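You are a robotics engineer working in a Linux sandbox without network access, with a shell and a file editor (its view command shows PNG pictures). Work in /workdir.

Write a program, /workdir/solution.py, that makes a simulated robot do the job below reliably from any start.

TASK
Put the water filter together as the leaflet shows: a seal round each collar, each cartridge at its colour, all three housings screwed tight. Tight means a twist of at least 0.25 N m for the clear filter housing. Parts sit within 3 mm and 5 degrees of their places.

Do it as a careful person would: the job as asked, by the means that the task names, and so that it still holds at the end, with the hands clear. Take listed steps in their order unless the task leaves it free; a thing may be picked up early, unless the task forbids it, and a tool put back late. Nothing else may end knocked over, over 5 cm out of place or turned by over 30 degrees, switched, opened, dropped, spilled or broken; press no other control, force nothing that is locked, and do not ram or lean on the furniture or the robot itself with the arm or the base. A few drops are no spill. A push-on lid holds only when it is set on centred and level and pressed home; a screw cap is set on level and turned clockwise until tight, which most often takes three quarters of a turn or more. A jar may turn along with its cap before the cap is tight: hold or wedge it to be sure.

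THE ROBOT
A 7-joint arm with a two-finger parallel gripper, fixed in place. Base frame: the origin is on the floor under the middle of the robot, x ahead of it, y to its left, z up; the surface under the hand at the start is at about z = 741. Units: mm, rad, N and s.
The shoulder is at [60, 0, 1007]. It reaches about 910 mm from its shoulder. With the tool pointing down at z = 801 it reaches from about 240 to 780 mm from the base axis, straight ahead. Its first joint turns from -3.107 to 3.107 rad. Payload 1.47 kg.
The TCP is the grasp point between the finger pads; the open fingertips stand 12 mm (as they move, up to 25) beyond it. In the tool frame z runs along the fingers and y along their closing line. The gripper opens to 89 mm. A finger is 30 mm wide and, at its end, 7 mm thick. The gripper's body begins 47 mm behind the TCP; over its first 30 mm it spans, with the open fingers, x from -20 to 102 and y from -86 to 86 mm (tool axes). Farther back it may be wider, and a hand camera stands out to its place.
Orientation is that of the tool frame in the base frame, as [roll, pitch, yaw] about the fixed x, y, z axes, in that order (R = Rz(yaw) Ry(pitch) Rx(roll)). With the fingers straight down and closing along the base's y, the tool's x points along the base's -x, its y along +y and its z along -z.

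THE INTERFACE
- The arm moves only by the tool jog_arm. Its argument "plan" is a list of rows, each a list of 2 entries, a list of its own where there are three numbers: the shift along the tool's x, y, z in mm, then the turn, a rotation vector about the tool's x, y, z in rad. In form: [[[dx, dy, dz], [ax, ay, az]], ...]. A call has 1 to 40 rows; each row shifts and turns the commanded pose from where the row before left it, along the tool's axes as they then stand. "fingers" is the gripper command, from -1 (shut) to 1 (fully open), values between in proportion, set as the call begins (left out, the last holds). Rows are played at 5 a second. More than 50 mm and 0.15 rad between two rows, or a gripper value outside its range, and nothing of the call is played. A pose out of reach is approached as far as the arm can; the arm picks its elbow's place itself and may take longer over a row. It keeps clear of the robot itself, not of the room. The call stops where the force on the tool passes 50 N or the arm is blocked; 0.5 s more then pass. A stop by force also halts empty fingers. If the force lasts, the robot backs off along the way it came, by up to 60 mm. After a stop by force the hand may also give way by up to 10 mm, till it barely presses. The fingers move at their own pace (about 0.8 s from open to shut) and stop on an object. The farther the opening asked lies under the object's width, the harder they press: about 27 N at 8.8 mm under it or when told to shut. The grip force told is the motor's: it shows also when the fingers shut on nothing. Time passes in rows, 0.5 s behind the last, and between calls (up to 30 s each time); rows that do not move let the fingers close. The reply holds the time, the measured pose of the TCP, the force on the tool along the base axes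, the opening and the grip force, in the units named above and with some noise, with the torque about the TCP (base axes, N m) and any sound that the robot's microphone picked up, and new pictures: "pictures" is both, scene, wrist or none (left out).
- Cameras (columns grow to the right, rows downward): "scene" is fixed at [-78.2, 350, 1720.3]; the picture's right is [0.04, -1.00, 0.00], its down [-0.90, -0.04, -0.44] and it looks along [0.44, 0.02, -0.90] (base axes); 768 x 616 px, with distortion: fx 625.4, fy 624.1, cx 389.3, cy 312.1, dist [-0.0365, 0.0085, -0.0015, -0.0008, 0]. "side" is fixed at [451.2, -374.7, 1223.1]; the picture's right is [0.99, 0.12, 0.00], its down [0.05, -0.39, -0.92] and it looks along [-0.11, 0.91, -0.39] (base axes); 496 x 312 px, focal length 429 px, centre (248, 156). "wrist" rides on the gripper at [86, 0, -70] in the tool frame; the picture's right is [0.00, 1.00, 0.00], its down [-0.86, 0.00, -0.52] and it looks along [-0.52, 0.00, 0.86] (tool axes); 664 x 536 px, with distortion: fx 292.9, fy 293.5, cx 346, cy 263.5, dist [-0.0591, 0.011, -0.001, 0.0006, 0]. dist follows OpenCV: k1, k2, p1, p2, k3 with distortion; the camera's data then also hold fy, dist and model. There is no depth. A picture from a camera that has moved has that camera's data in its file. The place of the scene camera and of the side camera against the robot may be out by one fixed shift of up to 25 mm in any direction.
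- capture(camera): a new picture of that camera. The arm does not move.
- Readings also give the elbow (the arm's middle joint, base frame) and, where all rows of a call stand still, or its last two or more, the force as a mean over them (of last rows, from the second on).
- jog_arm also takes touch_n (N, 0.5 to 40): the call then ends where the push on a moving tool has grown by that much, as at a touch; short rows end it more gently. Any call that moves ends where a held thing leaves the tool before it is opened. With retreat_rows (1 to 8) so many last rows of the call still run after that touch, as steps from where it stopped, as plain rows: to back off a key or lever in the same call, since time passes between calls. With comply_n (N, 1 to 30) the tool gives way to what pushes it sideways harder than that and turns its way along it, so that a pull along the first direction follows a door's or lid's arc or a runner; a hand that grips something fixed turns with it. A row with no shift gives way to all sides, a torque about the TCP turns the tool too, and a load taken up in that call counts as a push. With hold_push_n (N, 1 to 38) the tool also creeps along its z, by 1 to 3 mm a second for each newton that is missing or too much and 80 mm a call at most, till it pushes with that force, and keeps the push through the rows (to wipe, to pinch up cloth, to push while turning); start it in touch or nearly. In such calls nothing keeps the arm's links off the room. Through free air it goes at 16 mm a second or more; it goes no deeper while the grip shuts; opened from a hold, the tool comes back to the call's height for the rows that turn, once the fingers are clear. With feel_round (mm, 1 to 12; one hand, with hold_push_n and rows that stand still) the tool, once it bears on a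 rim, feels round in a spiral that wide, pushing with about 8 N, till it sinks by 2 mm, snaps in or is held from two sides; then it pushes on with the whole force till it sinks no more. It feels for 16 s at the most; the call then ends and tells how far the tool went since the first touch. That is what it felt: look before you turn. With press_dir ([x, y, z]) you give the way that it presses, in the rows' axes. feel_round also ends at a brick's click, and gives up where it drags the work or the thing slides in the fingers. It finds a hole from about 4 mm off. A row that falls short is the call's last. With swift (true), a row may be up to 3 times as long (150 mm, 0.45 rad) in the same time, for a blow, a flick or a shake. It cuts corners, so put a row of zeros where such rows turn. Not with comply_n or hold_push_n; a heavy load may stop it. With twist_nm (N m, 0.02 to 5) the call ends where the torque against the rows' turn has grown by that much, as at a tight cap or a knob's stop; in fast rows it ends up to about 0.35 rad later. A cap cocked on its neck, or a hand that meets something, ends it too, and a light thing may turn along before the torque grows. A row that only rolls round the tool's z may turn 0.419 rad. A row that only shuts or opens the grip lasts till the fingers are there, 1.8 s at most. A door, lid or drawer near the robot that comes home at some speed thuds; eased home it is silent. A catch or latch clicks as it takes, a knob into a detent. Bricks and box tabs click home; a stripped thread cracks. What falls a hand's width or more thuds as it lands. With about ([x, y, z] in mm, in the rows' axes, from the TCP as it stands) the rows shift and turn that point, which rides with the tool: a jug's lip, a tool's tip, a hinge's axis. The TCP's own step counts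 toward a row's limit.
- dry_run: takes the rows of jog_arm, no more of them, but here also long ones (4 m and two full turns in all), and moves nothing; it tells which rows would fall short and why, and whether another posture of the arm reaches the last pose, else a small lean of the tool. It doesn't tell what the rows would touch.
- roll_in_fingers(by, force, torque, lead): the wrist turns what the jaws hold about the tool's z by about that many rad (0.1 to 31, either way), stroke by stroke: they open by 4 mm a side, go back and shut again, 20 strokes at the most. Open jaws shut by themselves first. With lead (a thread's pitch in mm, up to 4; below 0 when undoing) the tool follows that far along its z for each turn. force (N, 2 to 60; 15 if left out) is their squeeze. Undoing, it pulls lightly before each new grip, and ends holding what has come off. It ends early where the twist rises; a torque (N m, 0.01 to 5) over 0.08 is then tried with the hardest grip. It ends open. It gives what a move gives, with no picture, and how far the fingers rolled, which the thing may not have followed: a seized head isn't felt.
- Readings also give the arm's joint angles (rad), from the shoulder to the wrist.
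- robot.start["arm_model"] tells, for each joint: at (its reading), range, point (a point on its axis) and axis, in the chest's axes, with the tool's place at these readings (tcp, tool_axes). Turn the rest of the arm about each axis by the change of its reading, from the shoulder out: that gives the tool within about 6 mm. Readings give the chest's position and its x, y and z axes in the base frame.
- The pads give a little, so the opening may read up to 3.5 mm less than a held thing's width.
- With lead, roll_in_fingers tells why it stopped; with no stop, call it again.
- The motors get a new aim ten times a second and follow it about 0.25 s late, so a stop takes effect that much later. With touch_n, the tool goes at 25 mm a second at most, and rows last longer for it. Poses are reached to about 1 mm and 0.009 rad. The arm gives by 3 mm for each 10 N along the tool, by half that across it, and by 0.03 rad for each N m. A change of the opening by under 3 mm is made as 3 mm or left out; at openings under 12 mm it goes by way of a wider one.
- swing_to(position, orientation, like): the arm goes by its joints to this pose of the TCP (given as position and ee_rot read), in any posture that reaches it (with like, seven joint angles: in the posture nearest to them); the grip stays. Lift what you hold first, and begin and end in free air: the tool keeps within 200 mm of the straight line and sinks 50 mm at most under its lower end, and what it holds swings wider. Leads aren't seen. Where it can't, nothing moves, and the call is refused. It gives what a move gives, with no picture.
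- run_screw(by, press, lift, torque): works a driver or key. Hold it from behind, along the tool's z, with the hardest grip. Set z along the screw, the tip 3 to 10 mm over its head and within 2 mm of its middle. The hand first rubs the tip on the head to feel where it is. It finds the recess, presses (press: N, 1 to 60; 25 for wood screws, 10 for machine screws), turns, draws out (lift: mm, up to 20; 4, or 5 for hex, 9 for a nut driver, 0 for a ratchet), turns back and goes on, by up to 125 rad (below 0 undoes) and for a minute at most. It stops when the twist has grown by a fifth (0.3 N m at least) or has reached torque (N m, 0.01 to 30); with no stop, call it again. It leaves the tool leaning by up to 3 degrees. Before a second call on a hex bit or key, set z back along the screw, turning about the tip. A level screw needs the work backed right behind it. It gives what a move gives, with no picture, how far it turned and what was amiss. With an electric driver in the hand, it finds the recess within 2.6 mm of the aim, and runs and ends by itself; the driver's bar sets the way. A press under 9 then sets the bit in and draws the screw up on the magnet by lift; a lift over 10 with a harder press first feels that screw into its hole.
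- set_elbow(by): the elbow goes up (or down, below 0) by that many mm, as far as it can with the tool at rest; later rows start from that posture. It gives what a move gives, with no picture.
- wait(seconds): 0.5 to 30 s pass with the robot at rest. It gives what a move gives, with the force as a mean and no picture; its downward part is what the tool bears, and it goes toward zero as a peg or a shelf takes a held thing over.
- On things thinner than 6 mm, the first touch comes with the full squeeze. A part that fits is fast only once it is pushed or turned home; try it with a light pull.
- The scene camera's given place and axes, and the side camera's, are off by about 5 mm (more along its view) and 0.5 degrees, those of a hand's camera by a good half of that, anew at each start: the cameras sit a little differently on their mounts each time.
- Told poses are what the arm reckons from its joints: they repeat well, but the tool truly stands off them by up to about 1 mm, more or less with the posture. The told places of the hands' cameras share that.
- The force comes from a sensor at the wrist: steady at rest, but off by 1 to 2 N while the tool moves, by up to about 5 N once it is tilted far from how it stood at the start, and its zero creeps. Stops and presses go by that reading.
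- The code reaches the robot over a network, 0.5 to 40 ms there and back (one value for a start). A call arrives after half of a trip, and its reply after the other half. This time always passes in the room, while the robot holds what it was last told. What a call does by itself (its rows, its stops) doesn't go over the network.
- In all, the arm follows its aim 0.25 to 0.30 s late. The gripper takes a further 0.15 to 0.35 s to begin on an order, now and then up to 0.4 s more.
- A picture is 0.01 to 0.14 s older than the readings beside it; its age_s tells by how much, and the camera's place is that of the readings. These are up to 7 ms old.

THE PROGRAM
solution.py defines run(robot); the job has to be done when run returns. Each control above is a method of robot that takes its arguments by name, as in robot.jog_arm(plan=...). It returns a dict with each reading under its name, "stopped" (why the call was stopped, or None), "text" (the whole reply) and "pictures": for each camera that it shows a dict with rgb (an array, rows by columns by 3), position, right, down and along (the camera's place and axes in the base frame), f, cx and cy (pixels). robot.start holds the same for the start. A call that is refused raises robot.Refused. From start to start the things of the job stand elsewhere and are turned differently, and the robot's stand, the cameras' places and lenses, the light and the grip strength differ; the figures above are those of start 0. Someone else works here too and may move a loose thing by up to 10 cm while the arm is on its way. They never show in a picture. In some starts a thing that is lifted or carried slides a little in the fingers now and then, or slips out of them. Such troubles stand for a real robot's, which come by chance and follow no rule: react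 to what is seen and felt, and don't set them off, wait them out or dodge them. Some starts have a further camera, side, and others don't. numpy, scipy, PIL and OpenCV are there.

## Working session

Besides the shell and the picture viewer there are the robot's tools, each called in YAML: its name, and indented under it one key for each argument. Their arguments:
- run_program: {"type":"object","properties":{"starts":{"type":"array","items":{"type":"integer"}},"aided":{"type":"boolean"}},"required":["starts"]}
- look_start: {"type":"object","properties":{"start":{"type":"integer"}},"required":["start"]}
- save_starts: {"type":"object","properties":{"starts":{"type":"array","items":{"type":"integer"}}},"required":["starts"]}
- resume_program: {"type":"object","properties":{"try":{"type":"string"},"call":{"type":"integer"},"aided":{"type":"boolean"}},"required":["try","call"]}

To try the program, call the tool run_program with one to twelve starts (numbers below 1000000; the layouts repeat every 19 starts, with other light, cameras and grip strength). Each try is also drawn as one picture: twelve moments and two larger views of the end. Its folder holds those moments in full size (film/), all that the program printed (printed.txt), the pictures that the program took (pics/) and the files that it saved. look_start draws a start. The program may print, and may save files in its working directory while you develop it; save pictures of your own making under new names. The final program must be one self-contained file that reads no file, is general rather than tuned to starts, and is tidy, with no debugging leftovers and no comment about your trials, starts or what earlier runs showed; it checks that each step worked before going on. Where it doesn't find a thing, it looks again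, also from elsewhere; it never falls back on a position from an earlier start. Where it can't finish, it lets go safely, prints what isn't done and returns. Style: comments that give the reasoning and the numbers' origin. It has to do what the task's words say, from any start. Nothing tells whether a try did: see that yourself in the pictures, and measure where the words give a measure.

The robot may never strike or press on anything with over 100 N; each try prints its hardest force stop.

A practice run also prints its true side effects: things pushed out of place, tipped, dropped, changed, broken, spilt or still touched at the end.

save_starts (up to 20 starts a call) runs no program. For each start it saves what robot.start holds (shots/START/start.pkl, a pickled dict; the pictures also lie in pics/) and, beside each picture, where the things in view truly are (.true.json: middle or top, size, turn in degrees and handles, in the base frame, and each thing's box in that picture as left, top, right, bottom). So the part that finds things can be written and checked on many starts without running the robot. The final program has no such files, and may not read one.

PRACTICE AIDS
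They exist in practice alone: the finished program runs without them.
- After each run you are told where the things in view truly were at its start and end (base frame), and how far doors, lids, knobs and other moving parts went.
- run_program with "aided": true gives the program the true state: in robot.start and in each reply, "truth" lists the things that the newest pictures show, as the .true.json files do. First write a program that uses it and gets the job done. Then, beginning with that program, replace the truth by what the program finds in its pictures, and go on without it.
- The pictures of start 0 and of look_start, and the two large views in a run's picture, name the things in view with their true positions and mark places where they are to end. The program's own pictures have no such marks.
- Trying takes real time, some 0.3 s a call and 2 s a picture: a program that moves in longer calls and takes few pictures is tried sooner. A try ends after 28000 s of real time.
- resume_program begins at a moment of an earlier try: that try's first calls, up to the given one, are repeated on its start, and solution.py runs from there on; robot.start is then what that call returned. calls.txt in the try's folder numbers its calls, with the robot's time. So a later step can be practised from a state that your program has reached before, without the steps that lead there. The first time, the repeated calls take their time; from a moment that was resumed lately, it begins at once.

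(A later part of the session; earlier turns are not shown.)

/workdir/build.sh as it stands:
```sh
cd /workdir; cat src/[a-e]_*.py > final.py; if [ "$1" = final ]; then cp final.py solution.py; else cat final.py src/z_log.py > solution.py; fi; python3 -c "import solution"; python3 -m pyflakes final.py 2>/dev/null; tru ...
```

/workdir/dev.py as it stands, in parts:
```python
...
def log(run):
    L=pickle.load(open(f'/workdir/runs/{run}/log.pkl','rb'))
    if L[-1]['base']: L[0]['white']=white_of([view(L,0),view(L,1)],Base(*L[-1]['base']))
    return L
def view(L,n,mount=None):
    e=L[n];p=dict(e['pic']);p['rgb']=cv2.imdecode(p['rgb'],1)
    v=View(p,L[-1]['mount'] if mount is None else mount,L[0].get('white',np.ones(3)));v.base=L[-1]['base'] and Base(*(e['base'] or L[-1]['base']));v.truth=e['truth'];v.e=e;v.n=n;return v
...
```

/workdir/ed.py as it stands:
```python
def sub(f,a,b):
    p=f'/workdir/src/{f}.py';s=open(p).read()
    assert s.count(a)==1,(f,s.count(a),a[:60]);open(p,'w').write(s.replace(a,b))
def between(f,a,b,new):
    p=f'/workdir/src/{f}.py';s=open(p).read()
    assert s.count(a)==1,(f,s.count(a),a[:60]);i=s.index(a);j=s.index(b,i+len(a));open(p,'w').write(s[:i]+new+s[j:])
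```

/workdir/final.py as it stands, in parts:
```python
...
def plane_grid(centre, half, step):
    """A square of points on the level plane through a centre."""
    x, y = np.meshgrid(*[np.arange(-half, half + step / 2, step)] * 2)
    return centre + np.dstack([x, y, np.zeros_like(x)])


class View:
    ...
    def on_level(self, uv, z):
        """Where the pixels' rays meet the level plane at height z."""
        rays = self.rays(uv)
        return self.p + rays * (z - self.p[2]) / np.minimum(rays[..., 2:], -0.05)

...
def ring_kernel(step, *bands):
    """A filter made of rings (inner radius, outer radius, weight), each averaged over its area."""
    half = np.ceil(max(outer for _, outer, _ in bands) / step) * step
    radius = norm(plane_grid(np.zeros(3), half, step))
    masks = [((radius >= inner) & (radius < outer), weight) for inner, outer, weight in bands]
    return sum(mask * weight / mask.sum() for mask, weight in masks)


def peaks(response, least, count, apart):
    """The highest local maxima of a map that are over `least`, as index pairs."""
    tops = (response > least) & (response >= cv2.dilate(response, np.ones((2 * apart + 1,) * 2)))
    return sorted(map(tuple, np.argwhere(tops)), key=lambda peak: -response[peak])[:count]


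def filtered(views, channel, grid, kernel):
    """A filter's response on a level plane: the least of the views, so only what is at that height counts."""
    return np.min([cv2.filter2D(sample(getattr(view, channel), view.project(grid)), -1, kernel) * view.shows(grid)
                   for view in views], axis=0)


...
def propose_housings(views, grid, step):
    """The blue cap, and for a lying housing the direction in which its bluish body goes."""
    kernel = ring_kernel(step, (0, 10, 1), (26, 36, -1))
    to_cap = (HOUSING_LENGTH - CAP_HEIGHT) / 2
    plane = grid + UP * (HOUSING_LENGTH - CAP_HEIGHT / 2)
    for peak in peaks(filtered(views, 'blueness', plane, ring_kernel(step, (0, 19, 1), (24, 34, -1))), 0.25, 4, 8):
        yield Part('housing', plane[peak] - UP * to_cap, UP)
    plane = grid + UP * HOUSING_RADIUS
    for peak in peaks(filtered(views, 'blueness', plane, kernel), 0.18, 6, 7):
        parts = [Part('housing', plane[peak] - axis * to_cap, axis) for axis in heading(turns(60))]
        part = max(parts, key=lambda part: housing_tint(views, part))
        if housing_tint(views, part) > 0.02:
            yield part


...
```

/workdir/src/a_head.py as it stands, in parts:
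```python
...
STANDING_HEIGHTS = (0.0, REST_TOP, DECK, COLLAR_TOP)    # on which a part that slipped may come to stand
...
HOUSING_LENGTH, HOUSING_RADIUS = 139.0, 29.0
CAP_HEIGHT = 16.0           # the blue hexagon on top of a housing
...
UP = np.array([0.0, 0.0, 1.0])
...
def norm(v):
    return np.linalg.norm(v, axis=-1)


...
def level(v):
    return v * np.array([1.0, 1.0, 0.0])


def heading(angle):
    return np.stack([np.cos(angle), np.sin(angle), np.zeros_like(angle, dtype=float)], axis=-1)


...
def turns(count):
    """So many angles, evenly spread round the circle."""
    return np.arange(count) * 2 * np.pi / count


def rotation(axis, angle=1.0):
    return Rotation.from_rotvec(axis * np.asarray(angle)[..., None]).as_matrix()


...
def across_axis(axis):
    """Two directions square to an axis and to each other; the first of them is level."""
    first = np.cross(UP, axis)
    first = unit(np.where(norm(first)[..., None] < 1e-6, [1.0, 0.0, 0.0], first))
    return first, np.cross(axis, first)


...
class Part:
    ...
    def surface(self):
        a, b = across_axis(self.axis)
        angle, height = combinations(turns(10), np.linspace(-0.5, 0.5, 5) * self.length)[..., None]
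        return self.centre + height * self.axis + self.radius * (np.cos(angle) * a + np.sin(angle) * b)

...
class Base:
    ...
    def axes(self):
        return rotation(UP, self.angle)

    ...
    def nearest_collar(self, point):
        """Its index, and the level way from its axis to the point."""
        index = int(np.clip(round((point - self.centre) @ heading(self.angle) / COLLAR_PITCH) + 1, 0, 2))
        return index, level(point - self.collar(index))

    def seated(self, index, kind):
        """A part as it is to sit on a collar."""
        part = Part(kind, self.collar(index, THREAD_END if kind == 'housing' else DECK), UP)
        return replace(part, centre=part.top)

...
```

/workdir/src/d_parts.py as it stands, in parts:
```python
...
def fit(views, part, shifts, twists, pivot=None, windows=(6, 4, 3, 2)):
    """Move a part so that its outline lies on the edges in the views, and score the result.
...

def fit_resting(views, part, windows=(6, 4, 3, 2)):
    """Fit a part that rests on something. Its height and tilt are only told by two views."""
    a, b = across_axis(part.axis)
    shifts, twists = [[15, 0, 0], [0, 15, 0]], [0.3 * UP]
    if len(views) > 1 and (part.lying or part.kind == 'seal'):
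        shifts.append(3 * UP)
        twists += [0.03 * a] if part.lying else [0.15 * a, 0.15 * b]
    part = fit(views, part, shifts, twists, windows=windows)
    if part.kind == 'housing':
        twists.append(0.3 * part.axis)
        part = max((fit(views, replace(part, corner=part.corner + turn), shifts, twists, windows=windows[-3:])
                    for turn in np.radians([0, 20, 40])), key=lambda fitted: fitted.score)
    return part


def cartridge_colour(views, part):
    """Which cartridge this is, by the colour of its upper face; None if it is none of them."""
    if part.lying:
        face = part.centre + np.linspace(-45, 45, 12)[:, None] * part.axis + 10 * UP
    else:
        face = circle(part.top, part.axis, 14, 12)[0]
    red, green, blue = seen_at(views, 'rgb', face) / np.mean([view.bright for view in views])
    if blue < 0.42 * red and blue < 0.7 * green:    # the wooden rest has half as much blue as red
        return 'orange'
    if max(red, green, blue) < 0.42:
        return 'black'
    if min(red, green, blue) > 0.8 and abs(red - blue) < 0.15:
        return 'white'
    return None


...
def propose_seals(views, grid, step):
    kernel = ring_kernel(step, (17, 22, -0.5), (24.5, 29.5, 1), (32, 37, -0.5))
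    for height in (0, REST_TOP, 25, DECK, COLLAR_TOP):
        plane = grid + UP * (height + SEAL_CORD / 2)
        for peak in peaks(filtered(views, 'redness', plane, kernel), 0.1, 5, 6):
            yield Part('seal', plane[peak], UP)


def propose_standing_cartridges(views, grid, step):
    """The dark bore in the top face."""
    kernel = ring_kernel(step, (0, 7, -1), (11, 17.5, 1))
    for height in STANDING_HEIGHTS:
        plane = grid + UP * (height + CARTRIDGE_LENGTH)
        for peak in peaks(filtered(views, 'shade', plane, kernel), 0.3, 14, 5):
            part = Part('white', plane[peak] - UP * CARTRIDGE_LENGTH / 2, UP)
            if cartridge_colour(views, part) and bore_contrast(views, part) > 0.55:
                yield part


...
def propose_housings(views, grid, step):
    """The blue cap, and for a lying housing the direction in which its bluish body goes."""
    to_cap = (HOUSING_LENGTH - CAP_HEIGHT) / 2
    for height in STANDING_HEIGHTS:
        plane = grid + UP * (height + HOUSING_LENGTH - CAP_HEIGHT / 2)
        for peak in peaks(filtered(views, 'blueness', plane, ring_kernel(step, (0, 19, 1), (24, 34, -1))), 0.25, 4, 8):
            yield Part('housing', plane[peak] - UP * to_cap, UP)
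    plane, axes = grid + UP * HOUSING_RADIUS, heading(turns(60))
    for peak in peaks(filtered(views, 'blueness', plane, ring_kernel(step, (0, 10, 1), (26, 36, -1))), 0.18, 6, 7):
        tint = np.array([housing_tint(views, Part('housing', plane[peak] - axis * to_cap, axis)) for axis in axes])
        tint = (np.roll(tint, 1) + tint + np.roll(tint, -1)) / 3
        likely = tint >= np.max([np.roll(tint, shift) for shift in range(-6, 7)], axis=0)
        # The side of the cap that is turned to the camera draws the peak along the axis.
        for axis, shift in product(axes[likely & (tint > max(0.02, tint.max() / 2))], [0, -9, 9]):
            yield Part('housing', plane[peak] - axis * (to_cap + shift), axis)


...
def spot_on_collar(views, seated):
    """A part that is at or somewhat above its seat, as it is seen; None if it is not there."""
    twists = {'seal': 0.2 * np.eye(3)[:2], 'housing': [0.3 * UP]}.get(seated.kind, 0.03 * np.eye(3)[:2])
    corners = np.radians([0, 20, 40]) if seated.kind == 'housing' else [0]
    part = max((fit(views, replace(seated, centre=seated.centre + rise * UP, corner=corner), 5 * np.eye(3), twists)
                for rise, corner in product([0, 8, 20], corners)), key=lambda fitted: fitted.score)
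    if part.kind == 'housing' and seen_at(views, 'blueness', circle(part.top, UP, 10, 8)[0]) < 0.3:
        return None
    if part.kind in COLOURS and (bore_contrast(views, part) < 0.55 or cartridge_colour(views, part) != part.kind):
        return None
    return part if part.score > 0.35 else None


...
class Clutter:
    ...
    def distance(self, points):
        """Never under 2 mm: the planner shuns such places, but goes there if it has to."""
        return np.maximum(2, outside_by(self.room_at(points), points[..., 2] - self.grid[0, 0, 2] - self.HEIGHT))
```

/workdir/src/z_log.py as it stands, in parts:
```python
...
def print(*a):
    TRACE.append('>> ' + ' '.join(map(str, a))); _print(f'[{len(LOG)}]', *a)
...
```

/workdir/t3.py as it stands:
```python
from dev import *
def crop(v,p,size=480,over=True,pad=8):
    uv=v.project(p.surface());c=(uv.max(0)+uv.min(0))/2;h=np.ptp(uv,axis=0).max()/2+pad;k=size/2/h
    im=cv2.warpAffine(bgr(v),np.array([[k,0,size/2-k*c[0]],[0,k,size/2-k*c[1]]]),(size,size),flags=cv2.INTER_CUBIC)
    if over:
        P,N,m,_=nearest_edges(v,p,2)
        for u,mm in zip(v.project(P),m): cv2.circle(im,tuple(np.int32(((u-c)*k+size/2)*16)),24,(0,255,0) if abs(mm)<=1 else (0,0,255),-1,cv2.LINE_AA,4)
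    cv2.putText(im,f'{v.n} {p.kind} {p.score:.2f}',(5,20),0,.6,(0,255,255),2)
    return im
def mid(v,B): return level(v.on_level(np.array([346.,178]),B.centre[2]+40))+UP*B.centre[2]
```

```bash
cd /workdir && cat > e6.py <<'EOF'
from ed import *
sub('d_parts','''    for height in STANDING_HEIGHTS:
        plane = grid + UP * (height + HOUSING_LENGTH - CAP_HEIGHT / 2)
        for peak in peaks(filtered(views, 'blueness', plane, ring_kernel(step, (0, 19, 1), (24, 34, -1))), 0.25, 4, 8):
            yield Part('housing', plane[peak] - UP * to_cap, UP)
''','''    plane = grid + UP * (HOUSING_LENGTH - CAP_HEIGHT / 2)
    for peak in peaks(filtered(views, 'blueness', plane, ring_kernel(step, (0, 19, 1), (24, 34, -1))), 0.25, 4, 8):
        yield Part('housing', plane[peak] - UP * to_cap, UP)
''')
between('d_parts','def fit_resting','def cartridge_colour','''def fit_resting(views, part, windows=(6, 4, 3, 2)):
    """Fit a part that rests on something. Its height and tilt are only told by two views."""
    a, b = across_axis(part.axis)
    shifts, twists = [[15, 0, 0], [0, 15, 0]], [0.3 * UP]
    if len(views) > 1 and part.kind == 'seal':
        return fit(views, part, [*shifts, 3 * UP], [0.15 * a, 0.15 * b], windows=windows)
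    part = fit(views, part, shifts, twists, windows=windows)
    if part.kind == 'housing':
        twists.append(0.3 * part.axis)
        part = max((fit(views, replace(part, corner=part.corner + turn), shifts, twists, windows=windows[-3:])
                    for turn in np.radians([0, 20, 40])), key=lambda fitted: fitted.score)
    if len(views) > 1 and part.lying:
        # Most often it lies flat, so the pictures have to speak clearly for anything else.
        propped = fit(views, part, [*shifts, 5 * UP], [*twists, 0.1 * a], windows=windows)
        if propped.score > part.score + 0.15:
            return propped
    return part


''')
EOF
python3 e6.py && time python3 t16.py 020_start0 022_start8 022_start2 022_start3 020_start6 032_start1 032_start4 032_start5 032_start7 032_start13 | cut -c1-1200
```

```text
020_start0 27 parts, 1.2s: 
022_start8 24 parts, 1.0s: 
022_start2 24 parts, 1.2s: 9 MISS housing [193. 603. 775.] tilt 90; 11 false seal [311. 379. 754.] tilt 1 d7 s1.00 r219; 11 false seal [387. 339. 753.] tilt 2 d8 s1.00 r301
022_start3 38 parts, 1.4s: 39 MISS seal [547. 353. 789.] tilt 21; 43 MISS seal [569. 356. 794.] tilt 32; 49 false housing [330. 575. 762.] tilt 79 d18 s0.50 r328; 53 false housing [331. 574. 764.] tilt 79 d16 s0.49 r322; 63 MISS seal [632. 292. 789.] tilt 21; 67 MISS seal [631. 293. 789.] tilt 21
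020_start6 37 parts, 1.0s: 58 MISS housing [249. 411. 763.] tilt 90; 63 false housing [489. 746. 762.] tilt 90 d121 s0.58 r256; 68 false housing [490. 745. 762.] tilt 90 d121 s0.65 r254
032_start1 32 parts, 1.1s: 11 false seal [458.  28. 755.] tilt 1 d8 s1.00 r313; 31 false housing [188. 315. 768.] tilt 90 d7 s0.93 r304
032_start4 30 parts, 1.1s: 
032_start5 34 parts, 1.2s: 
032_start7 30 parts, 1.3s: 11 false seal [ 278. -313.  744.] tilt 1 d6 s1.00 r355; 82 MISS housing [597. -13. 763.] tilt 90; 85 MISS housing [597. -13. 763.] tilt 90
032_start13 29 parts, 1.3s: 21 false housing [208. 400. 780.] tilt 89 d21 s0.48 r263
real	2m10.164s
user	4m8.285s
sys	0m0.471s
```

```bash
cd /workdir && cat > e6.py <<'EOF'
from ed import *
sub('d_parts','''        for axis, shift in product(axes[likely & (tint > max(0.02, tint.max() / 2))], [0, -9, 9]):
            yield Part('housing', plane[peak] - axis * (to_cap + shift), axis)
''','''        parts = [fit_resting(views, Part('housing', plane[peak] - axis * (to_cap + shift), axis))
                 for axis, shift in product(axes[likely & (tint > max(0.02, tint.max() / 2))], [0, -9, 9])]
        if parts:
            yield max(parts, key=lambda part: part.score)
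''')
EOF
python3 e6.py; cat > t18.py <<'EOF'
from t3 import *
ims=[]
L=log('022_start3')
for n in (39,43,63,67):
    vs=[view(L,n),view(L,n+1)];B=vs[0].base
    m=level(sum(v.on_level(v.middle+[0,-v.focal[1]*np.tan(np.radians(16.2))],B.centre[2]+40) for v in vs)/2)+UP*B.centre[2]
    print(n,m,[(t['centre'],t['tilt']) for t in vs[1].truth if 'ring' in t['name']])
    for p in propose_seals(vs,plane_grid(m,400,2.5),2.5):
        f=fit_resting(vs,p);print('   ',p.centre,f.centre,round(np.degrees(f.tilt)),round(f.score,2),round(B.distance(f.surface()).min(),1))
EOF
python3 t18.py
```

```text
39 [565.9  354.54 737.31] [([501.0, 409.0, 779.0], 0), ([547.0, 353.0, 789.0], 21), ([565.0, 354.0, 797.0], 11)]
    [498.4  412.04 764.31] [499.51 412.09 766.23] 13 0.93 -17.4
    [545.9  354.54 764.31] [548.33 351.41 766.72] 4 0.38 -12.6
    [545.9  354.54 777.31] [548.58 353.85 780.38] 5 0.8 -9.6
    [500.9  412.04 777.31] [500.92 410.82 778.  ] 5 0.97 -1.5
    [563.4  354.54 792.31] [564.65 355.04 794.46] 10 0.96 4.6
    [503.4  409.54 792.31] [501.83 410.5  786.2 ] 11 0.58 3.9
43 [571.07 355.23 737.31] [([501.0, 409.0, 779.0], 0), ([547.0, 355.0, 789.0], 21), ([569.0, 356.0, 794.0], 32)]
    [498.57 412.73 764.31] [499.25 411.79 766.36] 14 0.97 -17.5
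    [546.07 355.23 764.31] [548.21 352.15 766.64] 4 0.32 -12.8
    [546.07 355.23 777.31] [548.54 354.29 780.83] 5 0.63 -8.8
    [501.07 410.23 777.31] [501.01 410.45 778.5 ] 4 0.93 -0.7
    [568.57 355.23 777.31] [565.16 357.22 778.81] 13 0.41 -4.5
    [546.07 355.23 792.31] [547.   354.98 789.24] 22 1.0 1.9
    [571.07 355.23 792.31] [569.62 356.37 793.14] 32 1.0 1.6
    [503.57 407.73 792.31] [501.95 410.01 787.18] 9 0.56 4.0
63 [632.02 292.08 737.31] [([501.0, 409.0, 779.0], 0), ([565.0, 354.0, 779.0], 0), ([632.0, 292.0, 789.0], 21)]
    [497.02 414.58 764.31] [501.06 411.28 769.58] 13 0.96 -14.1
    [562.02 357.08 764.31] [563.47 356.34 766.52] 11 0.84 -15.9
    [632.02 292.08 777.31] [630.53 294.72 780.02] 0 0.78 1.5
    [564.52 354.58 777.31] [564.86 355.07 777.78] 0 0.89 0.4
    [499.52 412.08 777.31] [501.51 411.17 777.81] 1 0.93 -0.2
    [632.02 292.08 792.31] [632.25 292.31 793.82] 8 0.33 -2.0
    [567.02 352.08 792.31] [565.82 354.5  788.56] 6 0.29 4.2
67 [631.64 292.69 737.31] [([501.0, 409.0, 779.0], 0), ([565.0, 354.0, 779.0], 0), ([631.0, 293.0, 789.0], 21)]
    [561.64 357.69 764.31] [563.43 356.12 766.43] 12 0.92 -16.7
    [496.64 415.19 764.31] [501.01 410.65 769.82] 14 0.79 -14.1
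    [631.64 292.69 777.31] [630.23 295.37 780.57] 2 0.62 2.1
    [501.64 410.19 777.31] [501.48 410.88 778.2 ] 1 0.93 0.4
    [564.14 355.19 777.31] [564.98 354.85 778.13] 1 0.78 0.3
    [631.64 292.69 792.31] [631.19 293.39 791.78] 7 0.35 -0.1
    [566.64 352.69 792.31] [565.79 354.12 787.48] 8 0.6 4.1
    [506.64 407.69 792.31] [502.96 409.79 787.21] 13 0.57 3.2
```

```bash
cd /workdir && cat > e6.py <<'EOF'
from ed import *
sub('d_parts','''def fit_resting(''','''def fit_ring(views, seal, windows=(6, 4, 3, 2)):
    """Fit a seal to several views. If that leaves much of its line unexplained, it may lean any way."""
    def free_fit(guess):
        return fit(views, guess, np.diag([15, 15, 5]), 0.15 * np.array(across_axis(guess.axis)), windows=windows)

    seal = free_fit(seal)
    if not 0.3 < seal.score < 0.9:
        return seal
    leaning = max((free_fit(Part('seal', seal.centre + 6 * UP, rotation(heading(angle), lean) @ UP))
                   for angle, lean in product(turns(6), [0.35, 0.7])), key=lambda fitted: fitted.score)
    return leaning if leaning.score > seal.score + 0.08 else seal


def fit_resting(''')
sub('d_parts','''    a, b = across_axis(part.axis)
    shifts, twists = [[15, 0, 0], [0, 15, 0]], [0.3 * UP]
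    if len(views) > 1 and part.kind == 'seal':
        return fit(views, part, [*shifts, 3 * UP], [0.15 * a, 0.15 * b], windows=windows)
''','''    if len(views) > 1 and part.kind == 'seal':
        return fit_ring(views, part, windows)
    shifts, twists = [[15, 0, 0], [0, 15, 0]], [0.3 * UP]
''')
sub('d_parts','[*twists, 0.1 * a]','[*twists, 0.1 * across_axis(part.axis)[0]]')
between('d_parts','''    twists = {'seal': 0.2''','''    if part.kind == 'housing' and seen_at''','''    guesses = [replace(seated, centre=seated.centre + rise * UP) for rise in (0, 8, 20)]
    if seated.kind == 'seal':
        parts = [fit_ring(views, guess) for guess in guesses]
    elif seated.kind == 'housing':
        parts = [fit(views, replace(guess, corner=corner), 5 * np.eye(3), 0.3 * UP)
                 for guess, corner in product(guesses, np.radians([0, 20, 40]))]
    else:
        parts = [fit(views, guess, 5 * np.eye(3), 0.03 * np.eye(3)[:2]) for guess in guesses]
    part = max(parts, key=lambda fitted: fitted.score)
''')
EOF
python3 e6.py; python3 t18.py; cat > t19.py <<'EOF'
# regression of spot_on_collar (seals) on logged inspect pairs
from t3 import *
for run in sys.argv[1:]:
    L=log(run);n=0;out=[]
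    while n<len(L)-1:
        if 'inspect' in L[n]['by'] and 'inspect' in L[n+1]['by']:
            vs=[view(L,n),view(L,n+1)];B=vs[0].base
            m=level(sum(v.on_level(v.middle+[0,-v.focal[1]*np.tan(np.radians(16.2))],B.centre[2]+42) for v in vs)/2)
            c=B.nearest_collar(m)[0];s=B.seated(c,'seal')
            if not any('cartridge' in t['name'] and norm(level(t['centre']-s.centre))<20 for t in vs[0].truth) and vs[0].p[2]<B.centre[2]+345:
                p=spot_on_collar(vs,s);t=min([t for t in vs[1].truth if 'ring' in t['name']],key=lambda t:norm(t['centre']-s.centre))
                out.append(f"{n}: "+(f"{(p.centre-s.centre).round()} {np.degrees(p.tilt):.0f} s{p.score:.2f}" if p else 'none')+f" / {(t['centre']-s.centre).round()} {t['tilt']}")
            n+=2
        else: n+=1
    print(run,' | '.join(out).replace('. ',' ').replace('.]',']'))
EOF
python3 t19.py 020_start0 020_start3 022_start8 022_start2 022_start3 020_start6 032_start1 032_start4 032_start5 032_start7 032_start13
```

```text
39 [565.9  354.54 737.31] [([501.0, 409.0, 779.0], 0), ([547.0, 353.0, 789.0], 21), ([565.0, 354.0, 797.0], 11)]
    [498.4  412.04 764.31] [500.61 411.02 774.32] 8 0.96 -6.6
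    [545.9  354.54 764.31] [546.98 353.96 786.4 ] 21 0.94 -0.5
    [545.9  354.54 777.31] [546.98 353.94 785.71] 20 0.89 -0.8
    [500.9  412.04 777.31] [500.96 410.82 778.22] 4 0.97 -1.0
    [563.4  354.54 792.31] [564.65 355.06 794.61] 10 0.96 4.6
    [503.4  409.54 792.31] [501.15 410.7  779.47] 4 1.0 0.5
43 [571.07 355.23 737.31] [([501.0, 409.0, 779.0], 0), ([547.0, 355.0, 789.0], 21), ([569.0, 356.0, 794.0], 32)]
    [498.57 412.73 764.31] [500.51 410.75 774.46] 8 0.96 -6.6
    [546.07 355.23 764.31] [546.96 354.98 788.39] 22 1.0 1.0
    [546.07 355.23 777.31] [546.94 354.94 787.9 ] 21 0.98 0.8
    [501.07 410.23 777.31] [501.08 410.43 779.06] 4 0.96 -0.0
    [568.57 355.23 777.31] [569.44 356.25 793.18] 32 1.0 1.4
    [546.07 355.23 792.31] [546.98 355.   788.82] 22 1.0 1.5
    [571.07 355.23 792.31] [569.42 356.24 794.  ] 33 1.0 2.2
    [503.57 407.73 792.31] [501.22 410.26 780.78] 3 0.96 1.8
63 [632.02 292.08 737.31] [([501.0, 409.0, 779.0], 0), ([565.0, 354.0, 779.0], 0), ([632.0, 292.0, 789.0], 21)]
    [497.02 414.58 764.31] [501.27 411.26 773.92] 8 0.97 -7.0
    [562.02 357.08 764.31] [564.21 355.76 771.45] 6 1.0 -8.8
    [632.02 292.08 777.31] [632.07 292.84 787.22] 24 1.0 -0.9
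    [564.52 354.58 777.31] [564.9  355.05 777.84] 1 0.89 0.3
    [499.52 412.08 777.31] [501.47 411.23 778.02] 1 0.93 0.1
    [632.02 292.08 792.31] [632.01 293.04 788.64] 24 1.0 0.5
    [567.02 352.08 792.31] [565.32 354.82 782.48] 5 0.8 2.6
67 [631.64 292.69 737.31] [([501.0, 409.0, 779.0], 0), ([565.0, 354.0, 779.0], 0), ([631.0, 293.0, 789.0], 21)]
    [561.64 357.69 764.31] [564.23 355.54 771.23] 8 0.93 -10.1
    [496.64 415.19 764.31] [501.2  410.89 774.25] 8 0.97 -6.7
    [631.64 292.69 777.31] [631.38 293.17 787.59] 23 1.0 -0.5
    [501.64 410.19 777.31] [501.57 410.83 778.92] 1 0.93 1.3
    [564.14 355.19 777.31] [564.98 354.82 778.39] 1 0.79 0.6
    [631.64 292.69 792.31] [631.29 293.49 789.41] 24 1.0 1.1
    [566.64 352.69 792.31] [565.34 354.48 782.87] 6 0.77 2.9
    [506.64 407.69 792.31] [502.19 410.41 783.09] 7 0.87 2.4
020_start0 21: [0 0 2] 1 s1.00 / [-0  1  0] 0 | 27: [1 0 2] 1 s1.00 / [0 0 0] 0 | 33: [0 1 2] 1 s1.00 / [-0  1  0] 0
020_start3 21: [0 0 1] 2 s1.00 / [1 0 1] 0 | 27: [0 0 0] 0 s1.00 / [ 0 -0  1] 0 | 32: none / [-63  56   1] 0 | 38: [-0 -0  2] 2 s1.00 / [-0 -1  1] 0
022_start8 19: [-0 -0  3] 2 s1.00 / [-2 -0  1] 0 | 25: [-0  0  3] 2 s1.00 / [-1  0  1] 0 | 31: [-1  0  4] 1 s1.00 / [-2  1  1] 0
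022_start2 21: [-1  1  3] 4 s1.00 / [-1 -0  3] 0 | 27: [0 1 3] 1 s1.00 / [-0 -0  3] 0 | 33: [-1 -1  0] 4 s1.00 / [-1 -1  3] 0
022_start3 21: [ 0 -1  2] 2 s1.00 / [-0 -2  2] 0 | 26: [-15   0  11] 21 s1.00 / [-15  -0  12] 22 | 31: none / [-18  -0  12] 21 | 37: [-0  0 19] 13 s0.92 / [ 0 -0 20] 11 | 41: [ 5  2 17] 32 s0.98 / [ 4  2 17] 32 | 47: [ 5 -3 12] 22 s1.00 / [ 4 -2 12] 21 | 51: [ 0 -0  8] 9 s1.00 / [ 0 -0  7] 11 | 55: [0 0 4] 5 s0.97 / [ 0 -0  2] 0 | 61: [ 4 -5 11] 22 s1.00 / [ 4 -6 12] 21 | 65: [ 3 -4 12] 23 s1.00 / [ 3 -5 12] 21 | 69: [ 0 -2  9] 12 s1.00 / [-0 -2  8] 13 | 73: [ 0 -1 10] 11 s0.94 / [-0 -2  8] 12 | 77: [-1 -1  2] 3 s1.00 / [-1 -2  2] 0
020_start6 19: [ 0 -0  2] 2 s1.00 / [ 1 -1  1] 0 | 25: [-1  0  1] 2 s1.00 / [ 0 -1  1] 0 | 31: [-0  0  4] 3 s1.00 / [-1 -0  1] 0
032_start1 29: [0 1 0] 3 s1.00 / [ 0  1 -2] 0 | 35: [0 1 1] 1 s1.00 / [ 1  2 -2] 0 | 41: [ 0 -1  0] 3 s1.00 / [ 1  1 -2] 0
032_start4 21: [-0 -0 -1] 1 s1.00 / [ 0 -0  0] 0 | 27: [ 1 -0  1] 1 s1.00 / [ 1 -0  0] 0 | 33: [-0 -1  1] 4 s1.00 / [ 0 -1  0] 0
032_start5 21: [ 1  0 -1] 0 s1.00 / [ 1  0 -1] 0 | 27: [0 0 0] 0 s1.00 / [ 0  0 -1] 0 | 33: [ 0  0 -1] 1 s1.00 / [ 0  0 -1] 0
032_start7 21: [ 1  0 -1] 2 s1.00 / [ 2 -0 -0] 0 | 27: [ 3 13 10] 22 s1.00 / [ 4 13 11] 22 | 31: [-0 -1 -0] 2 s1.00 / [ 0 -1 -0] 0 | 33: [-0 -1 -1] 1 s1.00 / [ 0 -1 -0] 0 | 41: [-1  0  0] 4 s1.00 / [-0 -0 -0] 0
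032_start13 19: [ 0 -0 -1] 2 s1.00 / [ 1 -0 -1] 0 | 25: [-1 -1 -1] 2 s1.00 / [-0 -1 -1] 0 | 31: [-1 -0  0] 2 s1.00 / [-1 -1 -1] 0
```

```bash
cd /workdir && time python3 t16.py 020_start6 022_start3 032_start13 032_start5 | cut -c1-600; bash build.sh && python3 -c "import solution" && echo ok
```

```text
020_start6 37 parts, 1.4s: 58 MISS housing [249. 411. 763.] tilt 90; 71 false housing [482. 757. 763.] tilt 89 d122 s0.50 r263
022_start3 38 parts, 2.1s: 15 false housing [994. 420. 766.] tilt 90 d593 s0.45 r295; 39 MISS seal [547. 353. 789.] tilt 21; 43 MISS seal [569. 356. 794.] tilt 32; 49 false housing [329. 575. 762.] tilt 80 d17 s0.58 r327; 53 false housing [332. 574. 764.] tilt 79 d15 s0.51 r321
032_start13 29 parts, 1.7s: 21 false housing [208. 401. 780.] tilt 89 d21 s0.49 r263
032_start5 34 parts, 1.7s: 
ok
real	1m57.218s
user	2m57.355s
sys	0m0.257s
```

run_program:
  starts: [9,10,11,12,14,15]
  aided: true

```text
start 9: the program ran to its end; ended at 844 s after 410 calls; force stops 0; side effects: none; picture: runs/033_start9/film.png
truly, at the start (base frame, mm): water filter base middle [530.0, 241.0, 808.0], turned -54.0 degrees; red seal ring middle [280.0, 168.0, 759.0], turned -54.0 degrees; white filter cartridge middle [710.0, 75.0, 800.0], turned 118.0 degrees; red seal ring middle [331.0, 100.0, 759.0], turned -54.0 degrees; black filter cartridge middle [489.0, 30.0, 800.0], turned -142.0 degrees; red seal ring middle [381.0, 31.0, 759.0], turned -54.0 degrees; orange filter cartridge middle [677.0, -27.0, 800.0], turned 152.0 degrees; clear filter housing middle [187.0, 305.0, 774.0], turned -161.0 degrees; clear filter housing middle [299.0, 450.0, 774.0], turned 66.0 degrees; clear filter housing middle [404.0, 573.0, 774.0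], turned 139.0 degrees; seal rest middle [331.0, 100.0, 751.0], turned -54.0 degrees
truly, at the end (base frame, mm): water filter base middle [530.0, 241.0, 808.0], turned -54.0 degrees; red seal ring middle [467.0, 327.0, 785.0], turned -75.0 degrees; white filter cartridge middle [466.0, 327.0, 838.0], turned -51.0 degrees; red seal ring middle [516.0, 259.0, 785.0], turned -114.0 degrees; black filter cartridge middle [517.0, 259.0, 838.0], turned -123.0 degrees; red seal ring middle [566.0, 191.0, 785.0], turned 84.0 degrees; orange filter cartridge middle [567.0, 191.0, 838.0], turned 173.0 degrees; clear filter housing middle [466.0, 327.0, 857.0], turned 163.0 degrees; clear filter housing middle [517.0, 259.0, 857.0], turned -43.0 degrees; clear filter housing middle [567.0, 190.0, 857.0], turned 13.0 degrees; seal rest middle [330.0, 100.0, 751.0], turned -53.0 degrees; water filter leaflet middle [675.0, 346.0, 878.0], turned -58.0 degrees
[80] The filter is put together and tight.
[80] twists [0.48, 0.55, 0.47]

start 10: the program ran to its end; ended at 974 s after 467 calls; force stops 0; side effects: none; picture: runs/033_start10/film.png
truly, at the start (base frame, mm): water filter base middle [518.0, 431.0, 793.0], turned 141.0 degrees; red seal ring middle [293.0, 326.0, 744.0], turned -15.0 degrees; white filter cartridge middle [702.0, 274.0, 785.0], turned -139.0 degrees; red seal ring middle [375.0, 305.0, 744.0], turned -15.0 degrees; black filter cartridge middle [537.0, 175.0, 785.0], turned -49.0 degrees; red seal ring middle [457.0, 283.0, 744.0], turned -15.0 degrees; orange filter cartridge middle [606.0, 229.0, 785.0], turned -156.0 degrees; clear filter housing middle [165.0, 486.0, 759.0], turned -126.0 degrees; clear filter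 housing middle [247.0, 426.0, 759.0], turned 62.0 degrees; clear filter housing middle [261.0, 639.0, 759.0], turned -94.0 degrees; seal rest middle [375.0, 305.0, 736.0], turned -15.0 degrees
truly, at the end (base frame, mm): water filter base middle [518.0, 432.0, 793.0], turned 141.0 degrees; red seal ring middle [470.0, 471.0, 770.0], turned 144.0 degrees; white filter cartridge middle [602.0, 364.0, 823.0], turned 16.0 degrees; red seal ring middle [535.0, 418.0, 770.0], turned -24.0 degrees; black filter cartridge middle [535.0, 418.0, 823.0], turned 11.0 degrees; red seal ring middle [601.0, 364.0, 770.0], turned -56.0 degrees; orange filter cartridge middle [469.0, 471.0, 823.0], turned 64.0 degrees; clear filter housing middle [535.0, 418.0, 842.0], turned 16.0 degrees; clear filter housing middle [601.0, 364.0, 842.0], turned -150.0 degrees; clear filter housing middle [469.0, 471.0, 842.0], turned 139.0 degrees; seal rest middle [376.0, 310.0, 736.0], turned -17.0 degrees
[27] Collar 2: the seal does not sit right.
[69] Collar 1, housing: the housing left the fingers.
[71] inspect: none 0 housing
[98] The filter is put together and tight.
[98] twists [0.49, 0.43, 0.47]

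start 11: the program ran to its end; ended at 871 s after 435 calls; force stops 0; side effects: none; picture: runs/033_start11/film.png
truly, at the start (base frame, mm): water filter base middle [606.0, 293.0, 794.0], turned 139.0 degrees; red seal ring middle [430.0, 292.0, 745.0], turned -58.0 degrees; white filter cartridge middle [710.0, 54.0, 786.0], turned -143.0 degrees; red seal ring middle [475.0, 220.0, 745.0], turned -58.0 degrees; black filter cartridge middle [606.0, -4.0, 786.0], turned 125.0 degrees; red seal ring middle [520.0, 148.0, 745.0], turned -58.0 degrees; orange filter cartridge middle [771.0, 129.0, 786.0], turned 120.0 degrees; clear filter housing middle [318.0, 407.0, 760.0], turned -28.0 degrees; clear filter housing middle [400.0, 501.0, 760.0], turned -35.0 degrees; clear filter housing middle [456.0, 592.0, 760.0], turned -48.0 degrees; seal rest middle [475.0, 220.0, 737.0], turned -58.0 degrees; water filter leaflet middle [747.0, 438.0, 864.0], turned -46.0 degrees; clear sweets lid middle [226.0, 623.0, 772.0], turned -47.0 degrees
truly, at the end (base frame, mm): water filter base middle [606.0, 293.0, 794.0], turned 139.0 degrees; red seal ring middle [560.0, 333.0, 771.0], turned 114.0 degrees; white filter cartridge middle [687.0, 222.0, 824.0], turned -115.0 degrees; red seal ring middle [623.0, 279.0, 771.0], turned -83.0 degrees; black filter cartridge middle [623.0, 277.0, 824.0], turned -12.0 degrees; red seal ring middle [687.0, 221.0, 771.0], turned -68.0 degrees; orange filter cartridge middle [560.0, 334.0, 824.0], turned 130.0 degrees; clear filter housing middle [687.0, 222.0, 843.0], turned -34.0 degrees; clear filter housing middle [623.0, 278.0, 843.0], turned 14.0 degrees; clear filter housing middle [559.0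, 334.0, 843.0], turned 135.0 degrees; seal rest middle [475.0, 220.0, 737.0], turned -58.0 degrees
[36] Collar 1, white cartridge: the white cartridge left the fingers.
[38] inspect: none 0 white
[83] The filter is put together and tight.
[83] twists [0.58, 0.43, 0.82]

start 12: the program ran to its end; ended at 886 s after 423 calls; force stops 0; side effects: none; picture: runs/033_start12/film.png
truly, at the start (base frame, mm): water filter base middle [472.0, 483.0, 795.0], turned -54.0 degrees; red seal ring middle [378.0, 352.0, 746.0], turned -51.0 degrees; white filter cartridge middle [671.0, 332.0, 787.0], turned -87.0 degrees; red seal ring middle [431.0, 286.0, 746.0], turned -51.0 degrees; black filter cartridge middle [657.0, 241.0, 787.0], turned 79.0 degrees; red seal ring middle [485.0, 220.0, 746.0], turned -51.0 degrees; orange filter cartridge middle [772.0, 403.0, 787.0], turned 10.0 degrees; clear filter housing middle [157.0, 569.0, 761.0], turned 130.0 degrees; clear filter housing middle [236.0, 649.0, 761.0], turned 135.0 degrees; clear filter housing middle [287.0, 753.0, 761.0], turned 152.0 degrees; seal rest middle [431.0, 286.0, 738.0], turned -51.0 degrees
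truly, at the end (base frame, mm): water filter base middle [472.0, 483.0, 795.0], turned -54.0 degrees; red seal ring middle [408.0, 570.0, 772.0], turned -40.0 degrees; white filter cartridge middle [409.0, 569.0, 825.0], turned 83.0 degrees; red seal ring middle [458.0, 500.0, 772.0], turned -42.0 degrees; black filter cartridge middle [459.0, 500.0, 825.0], turned 79.0 degrees; red seal ring middle [508.0, 432.0, 772.0], turned -83.0 degrees; orange filter cartridge middle [508.0, 432.0, 825.0], turned 91.0 degrees; clear filter housing middle [408.0, 569.0, 844.0], turned 113.0 degrees; clear filter housing middle [458.0, 501.0, 844.0], turned 87.0 degrees; clear filter housing middle [508.0, 432.0, 844.0], turned -41.0 degrees; seal rest middle [431.0, 286.0, 738.0], turned -51.0 degrees
[83] The filter is put together and tight.
[83] twists [0.44, 0.45, 0.55]

start 14: the program ran to its end; ended at 908 s after 442 calls; force stops 0; side effects: none; picture: runs/033_start14/film.png
truly, at the start (base frame, mm): water filter base middle [449.0, 299.0, 802.0], turned -44.0 degrees; red seal ring middle [325.0, 250.0, 753.0], turned -64.0 degrees; white filter cartridge middle [664.0, 31.0, 794.0], turned 108.0 degrees; red seal ring middle [362.0, 174.0, 753.0], turned -64.0 degrees; black filter cartridge middle [537.0, 64.0, 794.0], turned -91.0 degrees; red seal ring middle [399.0, 97.0, 753.0], turned -64.0 degrees; orange filter cartridge middle [615.0, 131.0, 794.0], turned -53.0 degrees; clear filter housing middle [160.0, 384.0, 768.0], turned 129.0 degrees; clear filter housing middle [263.0, 459.0, 768.0], turned 32.0 degrees; clear filter housing middle [356.0, 594.0, 768.0], turned 62.0 degrees; seal rest middle [362.0, 174.0, 745.0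], turned -64.0 degrees
truly, at the end (base frame, mm): water filter base middle [449.0, 299.0, 802.0], turned -44.0 degrees; red seal ring middle [371.0, 373.0, 779.0], turned 126.0 degrees; white filter cartridge middle [371.0, 373.0, 832.0], turned 107.0 degrees; red seal ring middle [432.0, 314.0, 779.0], turned -71.0 degrees; black filter cartridge middle [433.0, 315.0, 832.0], turned -71.0 degrees; red seal ring middle [494.0, 256.0, 779.0], turned -44.0 degrees; orange filter cartridge middle [495.0, 256.0, 832.0], turned -33.0 degrees; clear filter housing middle [371.0, 373.0, 851.0], turned -6.0 degrees; clear filter housing middle [432.0, 314.0, 851.0], turned 32.0 degrees; clear filter housing middle [494.0, 256.0, 851.0], turned -92.0 degrees; seal rest middle [362.0, 174.0, 745.0], turned -64.0 degrees; water filter leaflet middle [645.0, 429.0, 872.0], turned -40.0 degrees
[76] Collar 3, housing: the housing is not where it was seen.
[78] inspect: none 2 housing
[90] The filter is put together and tight.
[90] twists [0.54, 0.43, 0.54]

start 15: the program ran to its end; ended at 873 s after 428 calls; force stops 0; side effects: none; picture: runs/033_start15/film.png
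truly, at the start (base frame, mm): water filter base middle [533.0, 431.0, 797.0], turned -38.0 degrees; red seal ring middle [290.0, 333.0, 748.0], turned -35.0 degrees; white filter cartridge middle [506.0, 283.0, 789.0], turned -39.0 degrees; red seal ring middle [359.0, 284.0, 748.0], turned -35.0 degrees; black filter cartridge middle [555.0, 154.0, 789.0], turned -157.0 degrees; red seal ring middle [429.0, 236.0, 748.0], turned -35.0 degrees; orange filter cartridge middle [726.0, 299.0, 789.0], turned -31.0 degrees; clear filter housing middle [172.0, 496.0, 763.0], turned 42.0 degrees; clear filter housing middle [239.0, 437.0, 763.0], turned 43.0 degrees; clear filter housing middle [299.0, 603.0, 763.0], turned 178.0 degrees; seal rest middle [359.0, 284.0, 740.0], turned -35.0 degrees
truly, at the end (base frame, mm): water filter base middle [533.0, 431.0, 797.0], turned -38.0 degrees; red seal ring middle [448.0, 497.0, 774.0], turned -6.0 degrees; white filter cartridge middle [448.0, 497.0, 827.0], turned -19.0 degrees; red seal ring middle [515.0, 445.0, 774.0], turned -172.0 degrees; black filter cartridge middle [516.0, 445.0, 827.0], turned -126.0 degrees; red seal ring middle [582.0, 392.0, 774.0], turned -65.0 degrees; orange filter cartridge middle [583.0, 392.0, 827.0], turned -32.0 degrees; clear filter housing middle [516.0, 445.0, 845.0], turned -24.0 degrees; clear filter housing middle [449.0, 498.0, 845.0], turned -8.0 degrees; clear filter housing middle [583.0, 393.0, 845.0], turned 82.0 degrees; seal rest middle [359.0, 284.0, 740.0], turned -35.0 degrees
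[72] Collar 3, housing: the housing is not where it was seen.
[74] inspect: none 2 housing
[86] The filter is put together and tight.
[86] twists [0.45, 0.45, 0.55]
```

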